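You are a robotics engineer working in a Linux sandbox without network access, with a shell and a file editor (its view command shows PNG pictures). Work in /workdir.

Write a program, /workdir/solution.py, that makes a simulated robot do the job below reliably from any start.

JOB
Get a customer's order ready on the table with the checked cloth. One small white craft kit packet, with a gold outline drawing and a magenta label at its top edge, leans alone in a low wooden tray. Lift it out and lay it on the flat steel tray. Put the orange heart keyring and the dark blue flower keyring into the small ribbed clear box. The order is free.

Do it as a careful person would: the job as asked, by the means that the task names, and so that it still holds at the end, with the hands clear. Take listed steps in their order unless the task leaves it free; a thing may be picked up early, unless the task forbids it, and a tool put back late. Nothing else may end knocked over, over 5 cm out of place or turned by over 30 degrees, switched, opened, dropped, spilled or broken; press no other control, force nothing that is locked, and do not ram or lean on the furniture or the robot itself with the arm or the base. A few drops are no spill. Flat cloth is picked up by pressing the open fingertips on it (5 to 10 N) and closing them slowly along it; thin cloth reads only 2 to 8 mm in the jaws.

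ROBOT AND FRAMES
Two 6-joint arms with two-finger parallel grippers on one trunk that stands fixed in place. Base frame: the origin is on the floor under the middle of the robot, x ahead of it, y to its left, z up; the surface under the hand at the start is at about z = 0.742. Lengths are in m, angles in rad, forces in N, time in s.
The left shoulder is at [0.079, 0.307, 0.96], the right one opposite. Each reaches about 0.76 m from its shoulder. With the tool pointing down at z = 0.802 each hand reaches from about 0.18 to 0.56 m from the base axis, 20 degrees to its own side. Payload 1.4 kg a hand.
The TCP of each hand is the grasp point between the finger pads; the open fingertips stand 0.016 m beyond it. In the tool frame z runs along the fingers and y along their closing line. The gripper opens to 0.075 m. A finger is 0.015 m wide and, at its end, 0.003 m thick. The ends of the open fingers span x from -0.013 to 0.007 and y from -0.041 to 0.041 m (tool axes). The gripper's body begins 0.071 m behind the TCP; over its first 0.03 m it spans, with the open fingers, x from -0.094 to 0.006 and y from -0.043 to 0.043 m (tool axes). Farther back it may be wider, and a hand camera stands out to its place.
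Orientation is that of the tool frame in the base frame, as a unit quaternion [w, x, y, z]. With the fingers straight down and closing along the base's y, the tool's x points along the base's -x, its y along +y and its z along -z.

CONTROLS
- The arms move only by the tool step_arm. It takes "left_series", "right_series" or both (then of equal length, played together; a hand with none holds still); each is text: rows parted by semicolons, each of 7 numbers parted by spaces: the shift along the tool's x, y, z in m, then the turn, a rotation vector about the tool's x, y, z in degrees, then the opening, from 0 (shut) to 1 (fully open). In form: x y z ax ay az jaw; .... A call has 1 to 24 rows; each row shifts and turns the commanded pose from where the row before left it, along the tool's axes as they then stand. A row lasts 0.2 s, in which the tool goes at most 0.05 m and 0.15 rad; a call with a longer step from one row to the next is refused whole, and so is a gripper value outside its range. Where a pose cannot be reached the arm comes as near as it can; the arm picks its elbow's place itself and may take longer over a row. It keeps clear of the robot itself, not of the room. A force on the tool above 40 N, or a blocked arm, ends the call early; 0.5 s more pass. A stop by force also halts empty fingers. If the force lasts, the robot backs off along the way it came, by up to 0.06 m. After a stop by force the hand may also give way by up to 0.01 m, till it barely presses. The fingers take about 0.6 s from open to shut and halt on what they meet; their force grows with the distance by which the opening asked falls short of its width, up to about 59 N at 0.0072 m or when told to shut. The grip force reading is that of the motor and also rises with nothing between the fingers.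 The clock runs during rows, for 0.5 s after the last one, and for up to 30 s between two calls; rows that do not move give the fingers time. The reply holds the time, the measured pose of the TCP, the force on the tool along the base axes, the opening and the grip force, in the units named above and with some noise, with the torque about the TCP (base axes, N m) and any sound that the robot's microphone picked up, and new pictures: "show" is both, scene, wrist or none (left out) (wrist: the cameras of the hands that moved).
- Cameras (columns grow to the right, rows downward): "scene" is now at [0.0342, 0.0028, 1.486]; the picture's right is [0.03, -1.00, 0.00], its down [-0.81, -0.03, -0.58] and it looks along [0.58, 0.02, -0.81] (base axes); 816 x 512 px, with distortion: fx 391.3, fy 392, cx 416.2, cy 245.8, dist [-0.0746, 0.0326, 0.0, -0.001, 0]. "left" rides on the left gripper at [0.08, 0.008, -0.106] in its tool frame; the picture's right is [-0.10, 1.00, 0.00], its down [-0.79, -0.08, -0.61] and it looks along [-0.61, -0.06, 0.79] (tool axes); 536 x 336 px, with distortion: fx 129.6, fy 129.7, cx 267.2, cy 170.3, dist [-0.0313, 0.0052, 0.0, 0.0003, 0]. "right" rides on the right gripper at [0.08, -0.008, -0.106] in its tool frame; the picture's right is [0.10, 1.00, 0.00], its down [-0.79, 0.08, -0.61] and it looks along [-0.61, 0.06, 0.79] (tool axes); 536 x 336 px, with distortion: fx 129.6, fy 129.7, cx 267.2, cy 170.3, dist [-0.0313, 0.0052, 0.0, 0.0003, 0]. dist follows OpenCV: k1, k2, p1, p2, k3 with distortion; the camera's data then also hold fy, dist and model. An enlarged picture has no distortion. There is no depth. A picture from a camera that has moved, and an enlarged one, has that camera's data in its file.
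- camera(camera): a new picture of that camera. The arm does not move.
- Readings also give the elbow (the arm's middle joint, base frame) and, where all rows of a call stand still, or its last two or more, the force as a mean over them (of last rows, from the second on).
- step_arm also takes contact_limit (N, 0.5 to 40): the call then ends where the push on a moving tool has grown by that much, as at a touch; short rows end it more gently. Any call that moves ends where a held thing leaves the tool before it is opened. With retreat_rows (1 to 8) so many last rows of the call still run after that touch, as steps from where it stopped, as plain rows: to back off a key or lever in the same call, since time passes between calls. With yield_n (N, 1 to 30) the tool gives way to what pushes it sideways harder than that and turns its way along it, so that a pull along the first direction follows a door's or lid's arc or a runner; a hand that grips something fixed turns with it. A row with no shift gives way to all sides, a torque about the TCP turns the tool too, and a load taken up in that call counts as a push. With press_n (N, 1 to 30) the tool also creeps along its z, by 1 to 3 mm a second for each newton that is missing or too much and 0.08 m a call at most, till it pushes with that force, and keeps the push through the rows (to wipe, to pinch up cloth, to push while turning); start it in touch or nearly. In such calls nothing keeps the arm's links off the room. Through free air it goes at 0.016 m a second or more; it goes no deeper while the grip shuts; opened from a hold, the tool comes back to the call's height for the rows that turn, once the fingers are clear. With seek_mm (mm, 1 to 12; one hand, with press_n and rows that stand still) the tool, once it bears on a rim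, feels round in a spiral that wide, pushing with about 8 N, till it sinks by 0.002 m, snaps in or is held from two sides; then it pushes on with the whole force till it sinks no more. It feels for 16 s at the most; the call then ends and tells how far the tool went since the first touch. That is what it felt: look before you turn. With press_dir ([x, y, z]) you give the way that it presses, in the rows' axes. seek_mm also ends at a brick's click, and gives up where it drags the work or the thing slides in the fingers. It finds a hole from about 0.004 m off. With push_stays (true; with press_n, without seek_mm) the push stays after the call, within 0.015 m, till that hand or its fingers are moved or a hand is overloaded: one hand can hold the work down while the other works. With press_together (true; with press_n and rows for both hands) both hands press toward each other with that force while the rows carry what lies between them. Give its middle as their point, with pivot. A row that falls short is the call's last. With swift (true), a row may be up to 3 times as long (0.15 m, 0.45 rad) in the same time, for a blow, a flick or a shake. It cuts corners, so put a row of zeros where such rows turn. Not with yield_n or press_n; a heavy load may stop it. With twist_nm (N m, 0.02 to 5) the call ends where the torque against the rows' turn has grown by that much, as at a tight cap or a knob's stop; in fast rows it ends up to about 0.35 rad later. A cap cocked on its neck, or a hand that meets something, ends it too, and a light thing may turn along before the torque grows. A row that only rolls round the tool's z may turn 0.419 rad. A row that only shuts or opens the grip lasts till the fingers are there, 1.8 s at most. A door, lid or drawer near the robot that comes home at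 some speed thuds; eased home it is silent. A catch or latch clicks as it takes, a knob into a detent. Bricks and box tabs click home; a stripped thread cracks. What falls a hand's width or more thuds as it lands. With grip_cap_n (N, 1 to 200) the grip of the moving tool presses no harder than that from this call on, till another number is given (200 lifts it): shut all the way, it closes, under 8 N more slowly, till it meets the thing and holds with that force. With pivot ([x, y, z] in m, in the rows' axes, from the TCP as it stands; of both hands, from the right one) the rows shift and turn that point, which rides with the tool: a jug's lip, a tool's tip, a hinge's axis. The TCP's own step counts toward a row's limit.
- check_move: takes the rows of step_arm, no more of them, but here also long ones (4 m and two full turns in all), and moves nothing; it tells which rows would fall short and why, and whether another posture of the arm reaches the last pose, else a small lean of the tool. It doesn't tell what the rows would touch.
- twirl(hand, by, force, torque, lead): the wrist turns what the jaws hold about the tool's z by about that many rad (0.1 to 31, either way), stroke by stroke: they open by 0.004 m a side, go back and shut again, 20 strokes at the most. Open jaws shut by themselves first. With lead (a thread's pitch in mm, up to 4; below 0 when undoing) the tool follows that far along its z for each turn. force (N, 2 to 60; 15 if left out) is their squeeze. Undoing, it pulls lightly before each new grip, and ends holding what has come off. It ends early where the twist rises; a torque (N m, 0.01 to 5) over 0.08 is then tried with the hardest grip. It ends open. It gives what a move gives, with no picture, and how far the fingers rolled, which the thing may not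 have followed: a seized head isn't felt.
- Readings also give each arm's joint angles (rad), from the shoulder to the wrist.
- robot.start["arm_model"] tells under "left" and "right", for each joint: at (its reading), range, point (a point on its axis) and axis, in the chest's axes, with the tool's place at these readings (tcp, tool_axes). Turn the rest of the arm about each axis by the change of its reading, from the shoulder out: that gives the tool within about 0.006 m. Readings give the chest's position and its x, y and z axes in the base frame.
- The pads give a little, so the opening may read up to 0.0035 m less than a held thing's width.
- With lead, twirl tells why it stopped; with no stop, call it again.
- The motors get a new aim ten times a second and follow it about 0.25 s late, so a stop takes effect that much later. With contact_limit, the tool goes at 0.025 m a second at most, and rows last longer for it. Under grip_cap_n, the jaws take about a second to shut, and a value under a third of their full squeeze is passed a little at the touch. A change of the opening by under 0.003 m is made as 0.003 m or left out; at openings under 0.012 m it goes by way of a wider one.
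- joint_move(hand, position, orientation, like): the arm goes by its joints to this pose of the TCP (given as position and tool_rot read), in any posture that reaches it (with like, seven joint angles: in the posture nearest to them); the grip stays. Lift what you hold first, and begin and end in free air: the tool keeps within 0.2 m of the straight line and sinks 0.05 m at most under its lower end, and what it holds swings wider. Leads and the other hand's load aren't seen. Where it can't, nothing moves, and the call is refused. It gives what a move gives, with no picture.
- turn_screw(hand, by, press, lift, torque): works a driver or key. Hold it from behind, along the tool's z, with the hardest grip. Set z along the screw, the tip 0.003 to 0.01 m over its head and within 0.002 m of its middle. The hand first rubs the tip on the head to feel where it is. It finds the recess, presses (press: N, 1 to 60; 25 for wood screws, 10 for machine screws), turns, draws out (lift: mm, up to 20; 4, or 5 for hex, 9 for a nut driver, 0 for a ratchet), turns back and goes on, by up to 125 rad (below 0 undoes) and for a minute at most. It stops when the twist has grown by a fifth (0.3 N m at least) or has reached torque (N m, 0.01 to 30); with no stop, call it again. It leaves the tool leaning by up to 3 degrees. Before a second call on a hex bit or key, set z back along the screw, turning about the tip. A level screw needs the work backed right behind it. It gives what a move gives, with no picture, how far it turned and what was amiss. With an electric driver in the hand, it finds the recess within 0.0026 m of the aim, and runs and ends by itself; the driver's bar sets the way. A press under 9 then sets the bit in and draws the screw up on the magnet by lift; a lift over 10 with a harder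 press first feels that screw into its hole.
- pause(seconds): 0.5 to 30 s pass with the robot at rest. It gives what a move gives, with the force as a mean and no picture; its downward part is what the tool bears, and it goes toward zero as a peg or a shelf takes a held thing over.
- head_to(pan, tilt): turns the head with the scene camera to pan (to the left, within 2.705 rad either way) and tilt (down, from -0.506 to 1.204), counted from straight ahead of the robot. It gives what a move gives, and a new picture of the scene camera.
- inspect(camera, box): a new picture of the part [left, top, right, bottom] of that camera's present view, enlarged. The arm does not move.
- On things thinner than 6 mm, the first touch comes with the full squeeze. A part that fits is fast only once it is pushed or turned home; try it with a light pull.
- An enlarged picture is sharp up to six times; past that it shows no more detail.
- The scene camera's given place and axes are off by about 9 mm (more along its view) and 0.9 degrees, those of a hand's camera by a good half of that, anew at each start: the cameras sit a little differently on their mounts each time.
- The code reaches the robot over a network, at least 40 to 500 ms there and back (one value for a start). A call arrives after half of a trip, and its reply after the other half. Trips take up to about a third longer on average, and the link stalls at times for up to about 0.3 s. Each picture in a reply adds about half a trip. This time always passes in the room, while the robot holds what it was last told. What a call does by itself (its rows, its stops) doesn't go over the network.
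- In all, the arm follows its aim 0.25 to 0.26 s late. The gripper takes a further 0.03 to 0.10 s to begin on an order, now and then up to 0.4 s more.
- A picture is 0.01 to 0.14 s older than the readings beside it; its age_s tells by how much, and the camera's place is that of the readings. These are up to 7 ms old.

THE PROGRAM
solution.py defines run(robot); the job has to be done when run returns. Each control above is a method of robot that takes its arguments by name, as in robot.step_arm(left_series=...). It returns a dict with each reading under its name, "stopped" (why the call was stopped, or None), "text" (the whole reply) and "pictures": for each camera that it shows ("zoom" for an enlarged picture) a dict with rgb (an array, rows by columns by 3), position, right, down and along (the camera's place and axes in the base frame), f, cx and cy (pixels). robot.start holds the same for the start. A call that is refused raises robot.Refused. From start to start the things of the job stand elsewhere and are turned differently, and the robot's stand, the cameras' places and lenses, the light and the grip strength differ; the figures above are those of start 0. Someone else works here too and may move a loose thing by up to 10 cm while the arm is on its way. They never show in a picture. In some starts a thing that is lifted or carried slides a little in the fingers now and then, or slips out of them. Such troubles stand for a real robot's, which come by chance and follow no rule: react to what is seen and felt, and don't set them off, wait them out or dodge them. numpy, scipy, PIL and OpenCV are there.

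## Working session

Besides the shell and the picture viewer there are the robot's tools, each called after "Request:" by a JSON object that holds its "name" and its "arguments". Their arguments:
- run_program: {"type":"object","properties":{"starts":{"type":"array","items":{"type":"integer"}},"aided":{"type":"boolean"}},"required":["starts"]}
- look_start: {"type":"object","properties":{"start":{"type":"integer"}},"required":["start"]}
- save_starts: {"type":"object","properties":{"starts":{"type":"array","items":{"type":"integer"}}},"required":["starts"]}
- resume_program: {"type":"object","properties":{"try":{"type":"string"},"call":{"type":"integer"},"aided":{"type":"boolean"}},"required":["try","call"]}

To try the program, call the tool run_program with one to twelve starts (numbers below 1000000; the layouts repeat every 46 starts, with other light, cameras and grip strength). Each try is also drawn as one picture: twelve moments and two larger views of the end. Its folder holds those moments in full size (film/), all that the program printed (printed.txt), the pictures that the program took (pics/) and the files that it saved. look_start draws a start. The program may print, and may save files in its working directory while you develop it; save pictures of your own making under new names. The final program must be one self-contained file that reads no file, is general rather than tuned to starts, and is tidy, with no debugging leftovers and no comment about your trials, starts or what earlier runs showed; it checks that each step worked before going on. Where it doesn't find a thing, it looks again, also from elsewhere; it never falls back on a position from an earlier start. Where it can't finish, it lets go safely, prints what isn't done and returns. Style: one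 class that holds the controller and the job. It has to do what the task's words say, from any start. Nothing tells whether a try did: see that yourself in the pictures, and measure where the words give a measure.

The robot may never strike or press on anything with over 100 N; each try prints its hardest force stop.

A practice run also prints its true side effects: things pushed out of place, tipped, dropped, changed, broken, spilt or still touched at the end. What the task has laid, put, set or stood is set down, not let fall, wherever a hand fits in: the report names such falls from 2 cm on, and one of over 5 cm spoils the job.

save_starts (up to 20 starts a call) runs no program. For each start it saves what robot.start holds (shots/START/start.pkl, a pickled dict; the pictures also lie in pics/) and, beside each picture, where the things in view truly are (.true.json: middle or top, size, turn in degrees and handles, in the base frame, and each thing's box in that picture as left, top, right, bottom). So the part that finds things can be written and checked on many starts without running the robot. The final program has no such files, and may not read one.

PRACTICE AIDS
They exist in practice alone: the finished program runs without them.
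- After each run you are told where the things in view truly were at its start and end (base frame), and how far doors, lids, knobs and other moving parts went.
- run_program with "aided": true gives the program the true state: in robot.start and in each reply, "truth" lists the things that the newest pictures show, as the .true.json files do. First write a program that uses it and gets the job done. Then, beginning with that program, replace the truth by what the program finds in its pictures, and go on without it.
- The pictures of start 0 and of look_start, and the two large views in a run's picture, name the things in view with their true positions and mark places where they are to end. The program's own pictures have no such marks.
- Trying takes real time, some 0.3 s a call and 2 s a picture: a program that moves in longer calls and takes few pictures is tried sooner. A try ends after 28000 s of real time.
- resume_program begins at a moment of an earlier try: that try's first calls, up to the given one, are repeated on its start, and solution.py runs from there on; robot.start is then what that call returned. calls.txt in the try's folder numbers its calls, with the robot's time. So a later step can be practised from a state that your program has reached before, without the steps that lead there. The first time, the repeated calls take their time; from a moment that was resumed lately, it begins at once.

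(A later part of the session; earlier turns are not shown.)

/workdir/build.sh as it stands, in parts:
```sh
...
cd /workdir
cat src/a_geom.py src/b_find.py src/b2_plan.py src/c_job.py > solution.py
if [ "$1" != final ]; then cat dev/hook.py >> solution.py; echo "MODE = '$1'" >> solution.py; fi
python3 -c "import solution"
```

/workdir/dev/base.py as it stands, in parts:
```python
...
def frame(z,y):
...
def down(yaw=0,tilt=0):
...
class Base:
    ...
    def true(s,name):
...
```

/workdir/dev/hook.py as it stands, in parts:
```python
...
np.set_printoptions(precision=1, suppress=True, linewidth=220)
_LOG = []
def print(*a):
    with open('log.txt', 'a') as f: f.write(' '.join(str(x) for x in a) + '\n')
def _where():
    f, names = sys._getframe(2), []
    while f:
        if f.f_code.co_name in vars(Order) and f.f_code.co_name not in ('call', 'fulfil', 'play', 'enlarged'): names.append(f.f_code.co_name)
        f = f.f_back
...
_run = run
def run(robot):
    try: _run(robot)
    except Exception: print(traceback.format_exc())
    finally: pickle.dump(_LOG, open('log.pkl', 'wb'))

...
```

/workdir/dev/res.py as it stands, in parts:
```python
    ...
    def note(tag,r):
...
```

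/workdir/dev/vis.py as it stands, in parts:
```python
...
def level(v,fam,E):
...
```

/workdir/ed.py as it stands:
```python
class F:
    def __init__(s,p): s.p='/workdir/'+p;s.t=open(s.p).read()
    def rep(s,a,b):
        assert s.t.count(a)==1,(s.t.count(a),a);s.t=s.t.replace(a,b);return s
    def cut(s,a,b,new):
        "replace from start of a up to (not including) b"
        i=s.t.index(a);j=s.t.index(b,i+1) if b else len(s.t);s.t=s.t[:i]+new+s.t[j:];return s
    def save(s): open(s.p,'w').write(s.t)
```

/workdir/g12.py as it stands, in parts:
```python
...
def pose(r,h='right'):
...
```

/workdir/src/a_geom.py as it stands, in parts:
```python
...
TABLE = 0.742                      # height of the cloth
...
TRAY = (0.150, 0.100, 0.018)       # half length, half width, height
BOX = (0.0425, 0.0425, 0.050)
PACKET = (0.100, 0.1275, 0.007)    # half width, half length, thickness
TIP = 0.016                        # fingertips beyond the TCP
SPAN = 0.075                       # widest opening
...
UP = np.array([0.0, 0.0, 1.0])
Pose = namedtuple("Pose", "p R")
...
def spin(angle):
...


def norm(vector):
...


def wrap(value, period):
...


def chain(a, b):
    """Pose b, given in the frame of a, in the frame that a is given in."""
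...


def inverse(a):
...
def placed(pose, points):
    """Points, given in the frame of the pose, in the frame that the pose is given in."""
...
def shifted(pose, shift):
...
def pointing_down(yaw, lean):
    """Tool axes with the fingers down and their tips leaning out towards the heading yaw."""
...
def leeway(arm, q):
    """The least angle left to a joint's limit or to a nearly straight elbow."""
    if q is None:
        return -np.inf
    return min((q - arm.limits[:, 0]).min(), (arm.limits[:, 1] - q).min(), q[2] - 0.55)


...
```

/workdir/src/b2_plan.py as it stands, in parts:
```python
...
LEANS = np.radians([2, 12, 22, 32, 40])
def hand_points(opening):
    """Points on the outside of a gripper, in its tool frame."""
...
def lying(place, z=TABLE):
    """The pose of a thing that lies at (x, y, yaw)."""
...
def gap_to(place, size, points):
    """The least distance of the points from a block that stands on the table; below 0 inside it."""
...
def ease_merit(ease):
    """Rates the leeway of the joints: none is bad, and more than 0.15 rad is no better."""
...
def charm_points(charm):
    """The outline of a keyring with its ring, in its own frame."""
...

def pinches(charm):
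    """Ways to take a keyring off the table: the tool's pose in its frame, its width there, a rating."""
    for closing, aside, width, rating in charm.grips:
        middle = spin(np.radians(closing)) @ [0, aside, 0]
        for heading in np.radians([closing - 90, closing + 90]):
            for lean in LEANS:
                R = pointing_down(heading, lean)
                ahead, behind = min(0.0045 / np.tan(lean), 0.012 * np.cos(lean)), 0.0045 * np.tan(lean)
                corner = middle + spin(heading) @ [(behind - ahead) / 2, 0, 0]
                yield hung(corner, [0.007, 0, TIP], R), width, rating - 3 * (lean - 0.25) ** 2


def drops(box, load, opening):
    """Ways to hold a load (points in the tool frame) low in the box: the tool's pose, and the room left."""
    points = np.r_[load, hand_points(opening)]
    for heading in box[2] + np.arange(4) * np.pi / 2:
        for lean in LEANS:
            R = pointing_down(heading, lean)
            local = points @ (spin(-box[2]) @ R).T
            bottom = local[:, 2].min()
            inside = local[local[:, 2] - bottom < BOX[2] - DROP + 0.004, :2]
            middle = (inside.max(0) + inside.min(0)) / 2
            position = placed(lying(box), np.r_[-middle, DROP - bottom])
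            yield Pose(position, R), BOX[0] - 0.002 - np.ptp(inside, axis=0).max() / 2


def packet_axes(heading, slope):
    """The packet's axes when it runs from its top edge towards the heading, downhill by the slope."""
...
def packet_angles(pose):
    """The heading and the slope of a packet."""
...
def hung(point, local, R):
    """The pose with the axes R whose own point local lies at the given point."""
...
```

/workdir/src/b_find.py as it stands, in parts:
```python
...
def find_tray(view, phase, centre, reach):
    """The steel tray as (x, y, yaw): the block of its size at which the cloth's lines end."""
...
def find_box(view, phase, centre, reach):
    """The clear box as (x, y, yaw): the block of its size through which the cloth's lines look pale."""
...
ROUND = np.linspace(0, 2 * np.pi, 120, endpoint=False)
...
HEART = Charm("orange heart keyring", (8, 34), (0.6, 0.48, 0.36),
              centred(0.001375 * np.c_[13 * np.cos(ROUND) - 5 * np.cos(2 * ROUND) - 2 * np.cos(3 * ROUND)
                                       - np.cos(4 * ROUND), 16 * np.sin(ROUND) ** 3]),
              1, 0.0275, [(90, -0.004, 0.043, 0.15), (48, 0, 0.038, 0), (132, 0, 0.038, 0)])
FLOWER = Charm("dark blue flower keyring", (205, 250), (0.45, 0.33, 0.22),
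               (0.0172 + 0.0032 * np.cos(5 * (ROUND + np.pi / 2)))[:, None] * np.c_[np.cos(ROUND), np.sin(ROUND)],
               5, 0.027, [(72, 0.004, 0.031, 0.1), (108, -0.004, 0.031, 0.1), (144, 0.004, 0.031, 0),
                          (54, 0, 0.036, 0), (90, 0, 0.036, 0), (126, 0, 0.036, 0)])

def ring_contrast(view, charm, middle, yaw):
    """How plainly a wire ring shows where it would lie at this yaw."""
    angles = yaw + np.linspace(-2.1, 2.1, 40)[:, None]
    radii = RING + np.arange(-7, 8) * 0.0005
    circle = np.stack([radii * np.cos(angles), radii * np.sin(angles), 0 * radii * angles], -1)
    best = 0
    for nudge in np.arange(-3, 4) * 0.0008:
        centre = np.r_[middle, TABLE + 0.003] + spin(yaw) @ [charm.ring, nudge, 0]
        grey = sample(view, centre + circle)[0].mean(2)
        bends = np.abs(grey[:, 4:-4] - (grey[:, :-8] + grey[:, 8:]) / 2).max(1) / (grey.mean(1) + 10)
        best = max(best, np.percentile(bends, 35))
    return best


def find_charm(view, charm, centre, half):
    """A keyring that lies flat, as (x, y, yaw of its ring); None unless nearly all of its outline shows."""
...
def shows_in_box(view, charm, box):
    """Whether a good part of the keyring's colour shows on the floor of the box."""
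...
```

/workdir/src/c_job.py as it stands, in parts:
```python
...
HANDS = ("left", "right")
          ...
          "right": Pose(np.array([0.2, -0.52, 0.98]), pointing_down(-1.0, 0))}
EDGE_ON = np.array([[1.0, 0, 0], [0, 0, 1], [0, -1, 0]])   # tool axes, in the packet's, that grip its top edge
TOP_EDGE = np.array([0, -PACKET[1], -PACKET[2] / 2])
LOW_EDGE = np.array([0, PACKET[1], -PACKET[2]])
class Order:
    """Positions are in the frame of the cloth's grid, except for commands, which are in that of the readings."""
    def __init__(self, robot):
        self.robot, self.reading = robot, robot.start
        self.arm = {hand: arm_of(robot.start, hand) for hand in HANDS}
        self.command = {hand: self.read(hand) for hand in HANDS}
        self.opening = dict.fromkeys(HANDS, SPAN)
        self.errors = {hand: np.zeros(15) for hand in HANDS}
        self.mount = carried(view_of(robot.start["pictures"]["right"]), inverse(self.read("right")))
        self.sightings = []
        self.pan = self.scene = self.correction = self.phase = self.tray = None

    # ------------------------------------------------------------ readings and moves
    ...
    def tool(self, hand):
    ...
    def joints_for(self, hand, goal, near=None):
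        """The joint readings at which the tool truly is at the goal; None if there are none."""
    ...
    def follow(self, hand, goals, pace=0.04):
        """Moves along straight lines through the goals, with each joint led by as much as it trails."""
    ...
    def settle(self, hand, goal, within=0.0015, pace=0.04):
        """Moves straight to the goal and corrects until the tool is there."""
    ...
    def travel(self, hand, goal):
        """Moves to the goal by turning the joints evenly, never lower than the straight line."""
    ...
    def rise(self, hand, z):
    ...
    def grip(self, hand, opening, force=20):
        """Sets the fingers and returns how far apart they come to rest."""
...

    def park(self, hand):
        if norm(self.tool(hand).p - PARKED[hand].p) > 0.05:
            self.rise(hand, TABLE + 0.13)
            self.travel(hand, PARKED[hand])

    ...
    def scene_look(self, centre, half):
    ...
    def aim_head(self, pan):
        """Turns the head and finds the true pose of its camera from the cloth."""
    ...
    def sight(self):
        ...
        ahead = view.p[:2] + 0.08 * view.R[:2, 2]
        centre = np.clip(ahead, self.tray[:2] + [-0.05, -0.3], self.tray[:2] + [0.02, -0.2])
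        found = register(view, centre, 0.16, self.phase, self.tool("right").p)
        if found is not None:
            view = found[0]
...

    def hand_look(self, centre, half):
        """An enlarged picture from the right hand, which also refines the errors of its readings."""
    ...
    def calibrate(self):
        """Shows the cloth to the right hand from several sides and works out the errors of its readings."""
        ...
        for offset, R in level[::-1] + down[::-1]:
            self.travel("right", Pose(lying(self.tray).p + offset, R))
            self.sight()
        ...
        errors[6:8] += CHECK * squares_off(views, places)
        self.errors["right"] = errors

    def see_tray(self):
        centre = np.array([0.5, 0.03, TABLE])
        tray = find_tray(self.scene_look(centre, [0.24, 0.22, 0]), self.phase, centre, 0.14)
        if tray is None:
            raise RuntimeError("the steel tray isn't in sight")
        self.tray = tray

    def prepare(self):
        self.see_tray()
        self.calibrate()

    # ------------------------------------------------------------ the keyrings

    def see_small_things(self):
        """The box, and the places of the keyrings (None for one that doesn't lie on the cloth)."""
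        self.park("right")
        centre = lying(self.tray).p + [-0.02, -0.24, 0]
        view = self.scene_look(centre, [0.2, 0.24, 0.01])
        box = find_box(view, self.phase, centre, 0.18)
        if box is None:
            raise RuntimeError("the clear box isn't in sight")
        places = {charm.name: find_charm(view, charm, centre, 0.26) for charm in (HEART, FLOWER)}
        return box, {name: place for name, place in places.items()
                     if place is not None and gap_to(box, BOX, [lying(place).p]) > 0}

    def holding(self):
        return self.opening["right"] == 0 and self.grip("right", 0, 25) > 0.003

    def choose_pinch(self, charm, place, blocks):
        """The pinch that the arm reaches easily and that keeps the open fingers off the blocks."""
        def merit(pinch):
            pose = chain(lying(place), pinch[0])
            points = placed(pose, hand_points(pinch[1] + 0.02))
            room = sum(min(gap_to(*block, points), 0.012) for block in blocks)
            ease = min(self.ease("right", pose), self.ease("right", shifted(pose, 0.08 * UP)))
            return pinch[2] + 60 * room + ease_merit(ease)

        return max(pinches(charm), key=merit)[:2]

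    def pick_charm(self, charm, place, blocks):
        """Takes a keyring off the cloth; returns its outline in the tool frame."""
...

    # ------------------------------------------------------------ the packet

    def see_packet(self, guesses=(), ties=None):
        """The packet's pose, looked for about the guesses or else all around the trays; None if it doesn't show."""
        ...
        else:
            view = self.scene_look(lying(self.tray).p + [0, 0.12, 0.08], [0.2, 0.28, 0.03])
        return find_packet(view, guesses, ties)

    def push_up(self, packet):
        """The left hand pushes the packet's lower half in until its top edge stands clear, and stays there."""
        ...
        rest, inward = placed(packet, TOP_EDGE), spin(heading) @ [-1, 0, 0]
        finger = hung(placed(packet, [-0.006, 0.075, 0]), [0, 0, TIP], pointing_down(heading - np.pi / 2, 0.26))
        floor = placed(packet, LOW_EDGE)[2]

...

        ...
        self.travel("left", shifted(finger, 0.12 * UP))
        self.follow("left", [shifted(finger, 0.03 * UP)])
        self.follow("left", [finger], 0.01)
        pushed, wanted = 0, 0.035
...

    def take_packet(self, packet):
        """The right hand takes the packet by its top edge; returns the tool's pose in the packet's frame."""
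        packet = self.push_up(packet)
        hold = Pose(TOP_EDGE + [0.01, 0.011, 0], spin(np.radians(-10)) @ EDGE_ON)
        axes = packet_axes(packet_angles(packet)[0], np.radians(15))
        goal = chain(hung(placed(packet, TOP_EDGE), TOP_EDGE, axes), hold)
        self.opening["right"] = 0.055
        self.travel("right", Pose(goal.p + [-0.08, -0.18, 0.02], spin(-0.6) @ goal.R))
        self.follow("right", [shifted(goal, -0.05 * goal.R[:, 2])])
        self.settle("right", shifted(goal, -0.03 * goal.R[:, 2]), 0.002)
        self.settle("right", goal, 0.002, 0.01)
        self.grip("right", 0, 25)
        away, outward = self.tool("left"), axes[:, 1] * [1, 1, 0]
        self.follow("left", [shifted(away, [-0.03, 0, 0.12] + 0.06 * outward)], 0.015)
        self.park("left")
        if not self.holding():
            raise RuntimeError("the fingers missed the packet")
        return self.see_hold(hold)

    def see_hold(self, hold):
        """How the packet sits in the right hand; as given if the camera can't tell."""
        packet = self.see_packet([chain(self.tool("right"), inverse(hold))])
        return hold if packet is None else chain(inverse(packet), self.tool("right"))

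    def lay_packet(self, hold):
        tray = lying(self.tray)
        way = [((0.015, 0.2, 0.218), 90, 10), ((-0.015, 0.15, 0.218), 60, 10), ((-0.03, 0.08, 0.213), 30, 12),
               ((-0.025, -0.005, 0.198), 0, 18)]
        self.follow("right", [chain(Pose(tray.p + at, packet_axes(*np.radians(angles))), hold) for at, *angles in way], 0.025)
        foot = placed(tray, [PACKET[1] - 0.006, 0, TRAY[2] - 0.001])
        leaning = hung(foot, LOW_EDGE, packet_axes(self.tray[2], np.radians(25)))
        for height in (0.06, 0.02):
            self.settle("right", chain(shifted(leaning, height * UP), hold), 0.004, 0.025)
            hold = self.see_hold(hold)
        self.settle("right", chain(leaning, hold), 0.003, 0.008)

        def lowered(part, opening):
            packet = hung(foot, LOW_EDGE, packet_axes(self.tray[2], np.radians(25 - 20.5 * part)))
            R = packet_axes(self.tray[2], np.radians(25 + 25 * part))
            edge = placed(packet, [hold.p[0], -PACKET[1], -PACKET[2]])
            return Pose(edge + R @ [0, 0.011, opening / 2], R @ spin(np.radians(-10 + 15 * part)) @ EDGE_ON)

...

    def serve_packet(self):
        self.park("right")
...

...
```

View /tmp/m.png

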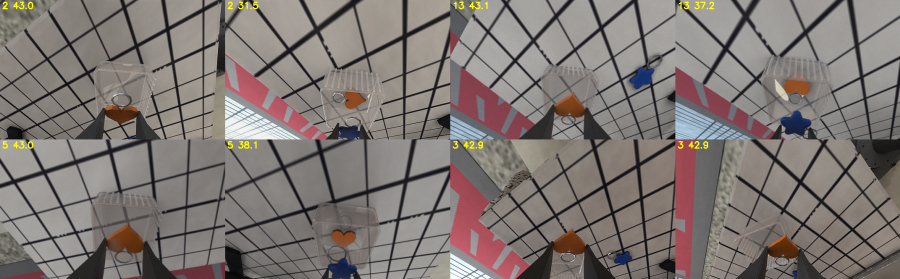

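```bash
cd /workdir; cp -r src src_v1; python3 - <<'E'
from ed import F
F('src/a_geom.py').rep('''    """The least angle left to a joint's limit or to a nearly straight elbow."""''','''    """The least angle left to a joint's limit; a stretched elbow counts as such a limit."""''').rep("q[2] - 0.55)","0.3 * (q[2] - 0.55))").save()
F('src/b_find.py').cut("               5, 0.027, [(72","\n\n\ndef ring_contrast","               5, 0.027, [(90, 0, 0.039, 0.05), (54, 0, 0.039, 0), (126, 0, 0.039, 0)])").save()
f=F('src/b2_plan.py')
f.cut("def pinches(charm):","def drops(",'''def pinches(charm):
    """Ways to take a keyring off the table: the tool's pose in its frame, its width there, a rating."""
    for closing, aside, width, rating in charm.grips:
        middle = spin(np.radians(closing)) @ [0, aside, 0]
        for heading in np.radians([closing - 90, closing + 90]):
            for lean in LEANS:
                R = pointing_down(heading, lean)
                ahead, behind = min(0.0045 / np.tan(lean), 0.012 * np.cos(lean)), 0.0045 * np.tan(lean)
                corner = middle + spin(heading) @ [(behind - ahead) / 2, 0, 0]
                yield hung(corner, [0.007, 0, TIP], R), width, rating - 3 * (lean - 0.25) ** 2


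def touches(point):
    """Ways to set the fingertips down on a point."""
    return [hung(point, [0.007, 0, TIP], pointing_down(heading, lean)) for heading in ROUND[::10] for lean in LEANS[1:]]


''').save()
f=F('src/c_job.py')
f.rep('''        self.sightings = []
        self.pan = self.scene = self.correction = self.phase = self.tray = None
''','''        self.sightings, self.stowed = [], set()
        self.way_out = {hand: [] for hand in HANDS}
        self.pan = self.scene = self.correction = self.phase = None
        self.site = self.tray = self.hold = None
''')
f.rep('''    def park(self, hand):
        if norm''','''    def holding(self):
        return self.opening["right"] == 0 and self.grip("right", 0, 25) > 0.003

    def park(self, hand):
        way, self.way_out[hand] = self.way_out[hand], []
        if way:
            self.follow(hand, way, 0.02)
        if norm''')
f.rep("self.tray[:2] + [-0.05, -0.3], self.tray[:2] + [0.02, -0.2]","self.site[:2] + [-0.05, -0.3], self.site[:2] + [0.02, -0.2]")
f.rep("Pose(lying(self.tray).p + offset, R)","Pose(self.site + offset, R)")
f.rep('''        self.errors["right"] = errors
''','''        self.errors["right"], self.errors["left"][6:9] = errors, errors[6:9]
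''')
f.cut("    def see_tray(self):","    # ------------------------------------------------------------ the packet",'''    def see_tray(self):
        centre = np.array([0.5, 0.03, TABLE]) if self.site is None else self.site
        tray = find_tray(self.scene_look(centre, [0.26, 0.24, 0]), self.phase, centre, 0.14)
        if tray is None:
            raise RuntimeError("the steel tray isn't in sight")
        self.tray = tray

    def prepare(self):
        """Takes the steel tray's first place as the site that the table's layout is reckoned from."""
        self.park("right")
        self.see_tray()
        self.site, self.sightings = lying(self.tray).p, []
        self.calibrate()

    # ------------------------------------------------------------ the keyrings

    def loose_charms(self, view, box):
        """The places of the keyrings that the view shows on the cloth."""
        places = {charm.name: find_charm(view, charm, self.site + SMALL_THINGS, 0.26) for charm in (HEART, FLOWER)}
        return {name: place for name, place in places.items()
                if place is not None and gap_to(box, BOX, [lying(place).p]) > 0}

    def see_small_things(self):
        self.park("right")
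        view = self.scene_look(self.site + SMALL_THINGS, [0.2, 0.24, 0.01])
        box = find_box(view, self.phase, self.site + SMALL_THINGS, 0.18)
        if box is None:
            raise RuntimeError("the clear box isn't in sight")
        return box, self.loose_charms(view, box)

    def reach_merit(self, pose, opening, blocks):
        """Rates a pose on the table by the ease of reaching it and by the room about the hand."""
        points = placed(pose, hand_points(opening))
        room = sum(min(gap_to(*block, points), 0.012) for block in blocks)
        return 60 * room + ease_merit(min(self.ease("right", pose), self.ease("right", shifted(pose, 0.08 * UP))))

    def choose_pinch(self, charm, place, blocks):
        return max(pinches(charm), key=lambda pinch: pinch[2] + self.reach_merit(
            chain(lying(place), pinch[0]), pinch[1] + BERTH, blocks))[:2]

    def drag_charm(self, charm, place, blocks):
        """Draws a keyring away from what it lies next to, with the shut fingertips on top of it."""
        brink = (np.r_[self.site[0] - 0.46, place[1], 0], (0.3, 0.5, 0.5))
        outline = placed(lying(place), charm_points(charm))
        way = max((spin(angle) @ [0.03, 0, 0] for angle in ROUND[::8]),
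                  key=lambda way: min(gap_to(*block, outline + way) for block in blocks + [brink]))
        touch = max(touches(lying(place).p + 0.007 * UP), key=lambda pose: self.reach_merit(pose, 0, blocks))
        self.opening["right"] = 0
        self.travel("right", shifted(touch, 0.07 * UP))
        self.slide(touch, shifted(touch, way))

    def slide(self, touch, end):
        """Presses the fingertips on a flat thing and takes it along."""
        self.settle("right", shifted(touch, 0.012 * UP), 0.003)
        self.follow("right", [shifted(touch, -0.012 * UP), shifted(end, -0.012 * UP)], 0.005)
        self.rise("right", end.p[2] + 0.07)

    def pick_charm(self, charm, place, blocks):
        """Takes a keyring off the cloth; returns its outline in the tool frame."""
        for _ in range(5):
            pinch, width = self.choose_pinch(charm, place, blocks)
            goal = chain(lying(place), pinch)
            cramped = min(gap_to(*block, placed(goal, hand_points(width + BERTH))) for block in blocks) < 0
            if cramped:
                self.drag_charm(charm, place, blocks)
            else:
                self.opening["right"] = width + BERTH
                self.travel("right", shifted(goal, 0.07 * UP))
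            expected = place
            place = find_charm(self.hand_look(lying(place).p, [0.07, 0.07, 0]), charm, place, 0.09)
            if place is None:
                raise RuntimeError(f"the {charm.name} isn't where it was")
            if not cramped and norm(place[:2] - expected[:2]) < 0.008 and abs(wrap(place[2] - expected[2], 2 * np.pi)) < 0.25:
                break
        else:
            raise RuntimeError(f"the fingers find no room about the {charm.name}")
        goal = chain(lying(place), pinch)
        self.settle("right", shifted(goal, 0.014 * UP))
        self.settle("right", shifted(goal, -0.002 * UP), 0.003, 0.006)
        if self.tool("right").p[2] > goal.p[2] + 0.008:
            raise RuntimeError("the fingers came down on something")
        gap = self.grip("right", 0)
        if abs(gap - width) > 0.004:
            self.grip("right", gap + 0.012)
            raise RuntimeError(f"the fingers missed the {charm.name}")
        return placed(chain(inverse(self.tool("right")), lying(place)), charm_points(charm))

    def choose_drop(self, box, load, opening):
        """The pose low in the box that leaves room at its walls, is easily reached and keeps the load level."""
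        def merit(drop):
            ease = min(self.ease("right", drop[0]), self.ease("right", shifted(drop[0], 0.06 * UP)))
            return 100 * min(drop[1], 0.007) - 10 * np.ptp(load @ drop[0].R[2]) + ease_merit(ease)

        return max(drops(box, load, opening), key=merit)[0]

    def look_into(self, box):
        return self.hand_look(lying(box).p + 0.02 * UP, [0.08, 0.08, 0.02])

    def drop_charm(self, load, box):
        """Lets the held keyring go low in the box; returns where the box stands."""
        width = self.reading["right_opening"]
        opening = width + 0.007
        self.rise("right", self.tool("right").p[2] + 0.075)
        for _ in range(3):
            self.travel("right", shifted(self.choose_drop(box, load, opening), 0.062 * UP))
            view, expected = self.look_into(box), box
            box = find_box(view, self.phase, expected, 0.03)
            if box is None:
                box = find_box(view, self.phase, expected, 0.12)
            if box is None:
                raise RuntimeError("the clear box isn't where it was")
            if norm(box[:2] - expected[:2]) < 0.015:
                break
        goal = self.choose_drop(box, load, opening)
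        self.settle("right", shifted(goal, 0.05 * UP), 0.002)
        if abs(self.reading["right_opening"] - width) > 0.004:
            raise RuntimeError("the keyring has slid in the fingers")
        self.follow("right", [goal], 0.012)
        if norm(self.tool("right").p - goal.p) > 0.009:
            raise RuntimeError("the keyring catches on the box")
        self.grip("right", opening)
        self.follow("right", [shifted(goal, 0.08 * UP)], 0.015)
        return box

    def put_back(self, pose):
        """Sets a held keyring down where it was taken."""
        self.rise("right", pose.p[2] + 0.075)
        self.travel("right", shifted(pose, 0.075 * UP))
        self.settle("right", shifted(pose, 0.002 * UP), 0.004, 0.02)
        self.grip("right", self.reading["right_opening"] + 0.012)

    def stow(self, charm):
        """Sees to it that the keyring lies in the box."""
        box, places = self.see_small_things()
        if charm.name not in places:
            if charm.name in self.stowed:
                return
            self.opening["right"] = SPAN
            self.travel("right", shifted(self.choose_drop(box, np.zeros((1, 3)), 0.04), 0.1 * UP))
            places = self.loose_charms(self.hand_look(self.site + SMALL_THINGS, [0.2, 0.2, 0]), box)
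        self.stowed.discard(charm.name)
        place = places.pop(charm.name, None)
        if place is not None:
            beyond = (np.r_[self.site[0] + TRAY[0] + 0.3, place[1], 0], (0.3, 0.5, 0.5))
            others = [(np.r_[placed(lying(other), [0.008, 0, 0])[:2], other[2]], (0.032, 0.022, 0.008))
                      for other in places.values()]
            load = self.pick_charm(charm, place, [(box, BOX), (self.tray, TRAY), beyond] + others)
            taken = self.tool("right")
            try:
                box = self.drop_charm(load, box)
            finally:
                if self.holding():
                    self.put_back(taken)
        if not shows_in_box(self.look_into(box), charm, box):
            raise RuntimeError(f"the {charm.name} doesn't show in the box")
        self.stowed.add(charm.name)

''')
f.rep('''EDGE_ON =''','''SMALL_THINGS = np.array([-0.02, -0.24, 0])   # the middle of the free cloth, from the steel tray
BERTH = 0.022                                # by how much the fingers open wider than a keyring
EDGE_ON =''')
f.rep("view = self.scene_look(lying(self.tray).p + [0, 0.12, 0.08]","view = self.scene_look(self.site + [0, 0.12, 0.08]")
f.rep("pointing_down(heading - np.pi / 2, 0.26))","pointing_down(heading - np.pi / 2, 0.35))")
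f.rep('''        self.follow("left", [shifted(finger, 0.03 * UP)])
''','''        self.way_out["left"] = [shifted(finger, 0.01 * UP), shifted(finger, 0.12 * UP)]
        self.follow("left", [shifted(finger, 0.03 * UP)])
''')
f.cut("    def take_packet(self, packet):","        def lowered(part, opening):",'''    def take_packet(self, packet):
        """The right hand takes the packet by its top edge, and the left one withdraws."""
        packet = self.push_up(packet)
        self.hold = Pose(TOP_EDGE + [0.01, 0.011, 0], spin(np.radians(-10)) @ EDGE_ON)
        axes = packet_axes(packet_angles(packet)[0], np.radians(15))
        goal = chain(hung(placed(packet, TOP_EDGE), TOP_EDGE, axes), self.hold)
        near, far = shifted(goal, -0.05 * goal.R[:, 2]), Pose(goal.p + [-0.08, -0.18, 0.02], spin(-0.6) @ goal.R)
        self.opening["right"] = 0.055
        self.travel("right", far)
        self.way_out["right"] = [near, far]
        self.follow("right", [near])
        self.settle("right", shifted(goal, -0.03 * goal.R[:, 2]), 0.002)
        self.settle("right", goal, 0.002, 0.01)
        self.grip("right", 0, 25)
        if not self.holding():
            raise RuntimeError("the fingers missed the packet")
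        self.way_out["left"] = [shifted(self.tool("left"), [-0.03, 0, 0.12] + 0.06 * axes[:, 1] * [1, 1, 0])]

    def see_hold(self):
        """Looks how the packet sits in the right hand; returns its pose."""
        packet = chain(self.tool("right"), inverse(self.hold))
        packet = self.see_packet([packet]) or packet
        self.hold = chain(inverse(packet), self.tool("right"))
        return packet

    def lay_packet(self):
        """Swings the held packet over the steel tray, sets its far edge down and lets the near one down."""
        self.park("left")
        heading = np.degrees(packet_angles(self.see_hold())[0])
        way = [((0.015, 0.2, 0.218), 90, 10), ((-0.015, 0.15, 0.218), 60, 10), ((-0.03, 0.08, 0.213), 30, 12),
               ((-0.025, -0.005, 0.198), 0, 18)]
        self.way_out["right"] = []
        self.follow("right", [chain(Pose(self.site + at, packet_axes(*np.radians(angles))), self.hold)
                              for at, *angles in way if angles[0] < max(heading, 0) + 15], 0.025)
        foot = placed(lying(self.tray), [PACKET[1] - 0.006, 0, TRAY[2] - 0.001])
        leaning = hung(foot, LOW_EDGE, packet_axes(self.tray[2], np.radians(25)))
        for height in (0.06, 0.02):
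            self.settle("right", chain(shifted(leaning, height * UP), self.hold), 0.004, 0.025)
            self.see_hold()
        self.settle("right", chain(leaning, self.hold), 0.003, 0.008)

''')
f.rep("[hold.p[0], -PACKET[1]","[self.hold.p[0], -PACKET[1]")
f.cut("    def serve_packet(self):",None,'''    def centre_packet(self, packet):
        """Slides a packet that lies askew to the middle of the steel tray, with the open fingertips on it."""
        turn = -wrap(packet_angles(packet)[0] - self.tray[2], np.pi)
        shift = np.r_[self.tray[:2] - packet.p[:2], 0]

        def moved(touch):
            return Pose(packet.p + shift + spin(turn) @ (touch.p - packet.p), spin(turn) @ touch.R)

        touch = max(touches(packet.p), key=lambda pose: ease_merit(min(self.ease("right", pose), self.ease("right", moved(pose))))
                    + 0.1 * pose.R[0, 1] ** 2)
        self.opening["right"] = SPAN
        self.travel("right", shifted(touch, 0.12 * UP))
        self.slide(touch, moved(touch))

    def find_free_packet(self):
        """Takes both hands away and looks for the packet."""
        if self.opening["right"] == 0:
            self.grip("right", 0.055)
        self.park("right")
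        self.park("left")
        packet = self.see_packet()
        if packet is None:
            raise RuntimeError("the packet isn't in sight")
        return self.see_packet([packet]) or packet

    def serve_packet(self):
        """Sees to it that the packet lies flat in the middle of the steel tray."""
        for _ in range(5):
            if self.holding():
                self.lay_packet()
            packet = self.find_free_packet()
            heading, slope = packet_angles(packet)
            off = norm(packet.p[:2] - self.tray[:2])
            if packet.R[2, 2] > 0.98 and off < 0.02 and abs(wrap(heading - self.tray[2], np.pi)) < 0.17:
                return
            if slope > 0.5:
                self.see_tray()
                self.take_packet(packet)
            elif packet.R[2, 2] > 0.95 and off < 0.13:
                self.centre_packet(packet)
            else:
                raise RuntimeError("the packet lies where the hands can't get at it")
        raise RuntimeError("the packet doesn't come to lie on the steel tray")

    # ------------------------------------------------------------ the job

    def attempt(self, step, *arguments):
        """Tries a step several times, with the head turned another way now and then; tells whether it got done."""
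        for pan in (0, 0, 0, -0.2, 0.2, 0):
            try:
                if pan != self.pan and not self.holding():
                    self.park("right")
                    self.aim_head(pan)
                step(*arguments)
                return True
            except (RuntimeError, self.robot.Refused) as setback:
                print("Setback:", setback)
        return False

    def fulfil(self):
        tasks = {f"putting the {charm.name} into the box": (self.stow, charm) for charm in (HEART, FLOWER)}
        tasks["laying the packet on the steel tray"] = (self.serve_packet,)
        undone = list(tasks)
        if self.attempt(self.prepare):
            for _ in range(2):
                undone = [name for name, task in tasks.items() if not self.attempt(*task)]
        for name in undone:
            print("Not done:", name)


def run(robot):
    Order(robot).fulfil()
''')
f.save()
h=F('dev/hook.py')
h.rep("    try: _run(robot)\n","""    o = Order(robot)
    if 'k' not in MODE: o.stow = lambda charm: None
    if 'p' not in MODE: o.serve_packet = lambda: None
    try: o.fulfil(); o.note('end')
""")
h.rep("""def print(*a):
""","""def print(*a):
    global _SET
    if a and a[0] == 'Setback:':
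        _SET += 1
        if _SET > 7: raise KeyError('too many setbacks')
""").rep("_LOG = []\n","_LOG = []; _SET = 0\n")
h.save()
E
./build.sh kp; cat > t12.py <<'E'
from lib import *
import json
class R: pass
for s in range(36):
    r=R(); r.start=pickle.load(open(f'shots/{s}/start.pkl','rb'))
    o=Order(r)
    d={t['name']:t for t in json.load(open(f'shots/{s}/pics/000_scene.true.json'))['things'] if t['centre'][2]<.9}
    tray=np.r_[d['bun tray']['centre'][:2],0]; box=np.r_[d['ribbed clear box']['centre'][:2],np.radians(d['ribbed clear box']['yaw'])]
    pl={}
    for c,n,off in((HEART,'heart keyring',[0,-.0081,0]),(FLOWER,'flower keyring',[-.0022,-.0104,0])):
        y=np.radians(d[n]['yaw']); pl[c.name]=np.r_[(d[n]['centre']+spin(y)@off)[:2],y+np.pi/2]
    out=[]
    for c in (HEART,FLOWER):
        p=pl.pop(c.name)
        blocks=[(box,BOX),(tray,TRAY),(np.r_[tray[0]+.45,p[1],0],(.3,.5,.5))]+[(np.r_[placed(lying(x),[0.008,0,0])[:2],x[2]],(0.032,0.022,0.008)) for x in pl.values()]
        pinch,w=o.choose_pinch(c,p,blocks); g=chain(lying(p),pinch)
        q=o.joints_for('right',g)
        load=placed(inverse(pinch),charm_points(c)); dr=o.choose_drop(box,load,w+.007); room=[x[1] for x in drops(box,load,w+.007) if norm(x[0].p-dr.p)<1e-9 and norm(x[0].R-dr.R)<1e-9][0]
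        out.append('%s w%2.0f lean %2.0f gap %4.1f q3 %3.0f ease %.2f | drop lean %2.0f room %4.1f q3 %3.0f'%(c.name.split()[-2][0],1e3*w,np.degrees(np.arccos(-g.R[2,2])),1e3*min(gap_to(*b,placed(g,hand_points(w+BERTH))) for b in blocks),np.degrees(q[2]),o.ease('right',g),np.degrees(np.arccos(-dr.R[2,2])),1e3*room,np.degrees(o.joints_for('right',dr)[2])))
    print('%2d'%s,' || '.join(out))
E
python3 t12.py
```

```text
 0 h w43 lean 12 gap 29.3 q3 125 ease 0.49 | drop lean  2 room  4.5 q3 109 || f w39 lean 12 gap 28.2 q3  71 ease 0.20 | drop lean  2 room  6.5 q3 110
 1 h w38 lean 12 gap  9.5 q3  86 ease 0.28 | drop lean  2 room  6.7 q3 114 || f w39 lean 12 gap 37.7 q3  75 ease 0.23 | drop lean  2 room  6.5 q3 112
 2 h w43 lean 12 gap 38.9 q3  97 ease 0.34 | drop lean 12 room  2.8 q3  70 || f w39 lean 22 gap 36.5 q3  64 ease 0.17 | drop lean 22 room  4.8 q3  79
 3 h w43 lean 12 gap 35.5 q3  77 ease 0.24 | drop lean  2 room  4.5 q3  83 || f w39 lean 22 gap 18.8 q3  55 ease 0.12 | drop lean 22 room  4.8 q3 104
 4 h w43 lean 22 gap 12.7 q3 101 ease 0.36 | drop lean  2 room  6.0 q3  89 || f w39 lean 22 gap 11.5 q3  62 ease 0.16 | drop lean 12 room  6.5 q3  92
 5 h w43 lean 12 gap 23.8 q3 102 ease 0.37 | drop lean  2 room  4.5 q3  78 || f w39 lean 22 gap 18.8 q3  78 ease 0.24 | drop lean 22 room  4.8 q3  90
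 6 h w43 lean 22 gap 13.3 q3 124 ease 0.48 | drop lean  2 room  6.0 q3  95 || f w39 lean 22 gap 18.8 q3  78 ease 0.24 | drop lean 12 room  6.5 q3 112
 7 h w43 lean 12 gap 35.4 q3  83 ease 0.27 | drop lean  2 room  4.5 q3  97 || f w39 lean 32 gap -1.0 q3  62 ease 0.16 | drop lean 12 room  8.0 q3  97
 8 h w43 lean 12 gap 42.4 q3  92 ease 0.32 | drop lean  2 room  4.5 q3 113 || f w39 lean 12 gap 22.3 q3  69 ease 0.20 | drop lean  2 room  6.5 q3 117
 9 h w43 lean 12 gap 39.4 q3  78 ease 0.24 | drop lean  2 room  4.5 q3  71 || f w39 lean 32 gap 11.8 q3  66 ease 0.18 | drop lean 12 room  8.0 q3  69
10 h w43 lean 12 gap 34.2 q3 109 ease 0.40 | drop lean 22 room  2.8 q3  75 || f w39 lean 32 gap 11.8 q3  76 ease 0.23 | drop lean 22 room  4.8 q3  71
11 h w43 lean 12 gap 40.6 q3  87 ease 0.24 | drop lean  2 room  4.5 q3  67 || f w39 lean 22 gap 13.0 q3  60 ease 0.15 | drop lean 12 room  6.5 q3  71
12 h w43 lean 12 gap 30.7 q3 105 ease 0.39 | drop lean 12 room  2.8 q3  68 || f w39 lean 12 gap 44.6 q3  70 ease 0.20 | drop lean 12 room  4.8 q3  71
13 h w43 lean 12 gap 34.9 q3 140 ease 0.57 | drop lean  2 room  4.5 q3  96 || f w39 lean 12 gap 14.8 q3  83 ease 0.27 | drop lean 12 room  4.8 q3 105
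14 h w38 lean 12 gap 23.5 q3 105 ease 0.27 | drop lean  2 room  6.7 q3 100 || f w39 lean 32 gap 13.8 q3  63 ease 0.17 | drop lean 12 room  6.5 q3 101
15 h w43 lean 12 gap 53.8 q3 106 ease 0.39 | drop lean  2 room  4.5 q3  96 || f w39 lean 22 gap 53.6 q3  75 ease 0.23 | drop lean 12 room  6.5 q3  93
16 h w43 lean 12 gap 48.2 q3 103 ease 0.38 | drop lean  2 room  4.5 q3  77 || f w39 lean 22 gap 23.8 q3  63 ease 0.16 | drop lean 12 room  6.5 q3  84
17 h w43 lean 12 gap 70.3 q3 134 ease 0.49 | drop lean  2 room  4.5 q3 102 || f w39 lean 12 gap 40.9 q3  91 ease 0.31 | drop lean  2 room  6.5 q3 103
18 h w43 lean 12 gap 35.4 q3 115 ease 0.44 | drop lean  2 room  4.5 q3  72 || f w39 lean 12 gap 13.1 q3  87 ease 0.29 | drop lean  2 room  6.5 q3  73
19 h w38 lean 22 gap  8.5 q3 117 ease 0.45 | drop lean  2 room  7.0 q3 117 || f w39 lean 12 gap 24.1 q3  70 ease 0.20 | drop lean  2 room  6.5 q3 117
20 h w43 lean 12 gap 26.6 q3 106 ease 0.39 | drop lean  2 room  4.5 q3 104 || f w39 lean 22 gap 42.5 q3  84 ease 0.27 | drop lean 12 room  6.5 q3 112
21 h w43 lean 12 gap 42.8 q3  83 ease 0.27 | drop lean  2 room  4.5 q3  69 || f w39 lean 32 gap 45.9 q3  74 ease 0.22 | drop lean 22 room  6.5 q3  71
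22 h w43 lean 12 gap 36.0 q3 120 ease 0.46 | drop lean  2 room  4.5 q3  70 || f w39 lean 32 gap 10.2 q3  69 ease 0.19 | drop lean 12 room  8.0 q3  69
23 h w43 lean 12 gap 34.3 q3 116 ease 0.44 | drop lean  2 room  4.5 q3  74 || f w39 lean 22 gap 15.5 q3 102 ease 0.37 | drop lean 22 room  4.8 q3  76
24 h w43 lean 12 gap 76.3 q3 120 ease 0.47 | drop lean  2 room  4.5 q3  75 || f w39 lean 12 gap 14.5 q3  68 ease 0.19 | drop lean  2 room  6.5 q3  75
25 h w43 lean 12 gap 11.8 q3 102 ease 0.37 | drop lean  2 room  4.5 q3  80 || f w39 lean 22 gap 18.8 q3  65 ease 0.18 | drop lean 22 room  4.8 q3  89
26 h w43 lean 12 gap 20.8 q3  91 ease 0.31 | drop lean  2 room  4.5 q3  70 || f w39 lean 22 gap 25.9 q3  76 ease 0.23 | drop lean 22 room  4.8 q3  71
27 h w43 lean 12 gap 38.4 q3 115 ease 0.44 | drop lean  2 room  4.5 q3 123 || f w39 lean 12 gap 17.0 q3  76 ease 0.23 | drop lean 12 room  4.8 q3 121
28 h w43 lean 12 gap 37.0 q3 116 ease 0.44 | drop lean  2 room  4.5 q3  88 || f w39 lean 12 gap 51.9 q3  76 ease 0.23 | drop lean  2 room  6.5 q3  90
29 h w43 lean 12 gap 43.7 q3  98 ease 0.24 | drop lean  2 room  4.5 q3  78 || f w39 lean 22 gap 29.0 q3  67 ease 0.19 | drop lean 12 room  6.5 q3  96
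30 h w43 lean 12 gap 16.3 q3 126 ease 0.50 | drop lean  2 room  4.5 q3  79 || f w39 lean 12 gap 25.0 q3  76 ease 0.23 | drop lean  2 room  6.5 q3  81
31 h w43 lean 12 gap 31.7 q3  75 ease 0.23 | drop lean  2 room  4.5 q3  69 || f w39 lean 22 gap 18.8 q3  49 ease 0.09 | drop lean 22 room  4.8 q3  86
32 h w43 lean 12 gap 21.7 q3 101 ease 0.36 | drop lean  2 room  4.5 q3  80 || f w39 lean 12 gap 19.5 q3  78 ease 0.24 | drop lean  2 room  6.5 q3  81
33 h w43 lean 12 gap 40.6 q3  88 ease 0.30 | drop lean  2 room  4.5 q3 109 || f w39 lean 12 gap 18.7 q3  68 ease 0.19 | drop lean  2 room  6.5 q3 110
34 h w43 lean 12 gap 43.6 q3 104 ease 0.38 | drop lean 12 room  2.8 q3  72 || f w39 lean 22 gap 15.0 q3  72 ease 0.21 | drop lean 12 room  6.5 q3  73
35 h w43 lean 12 gap 31.3 q3 114 ease 0.43 | drop lean  2 room  4.5 q3 112 || f w39 lean 12 gap 37.2 q3  70 ease 0.20 | drop lean  2 room  6.5 q3 112
```

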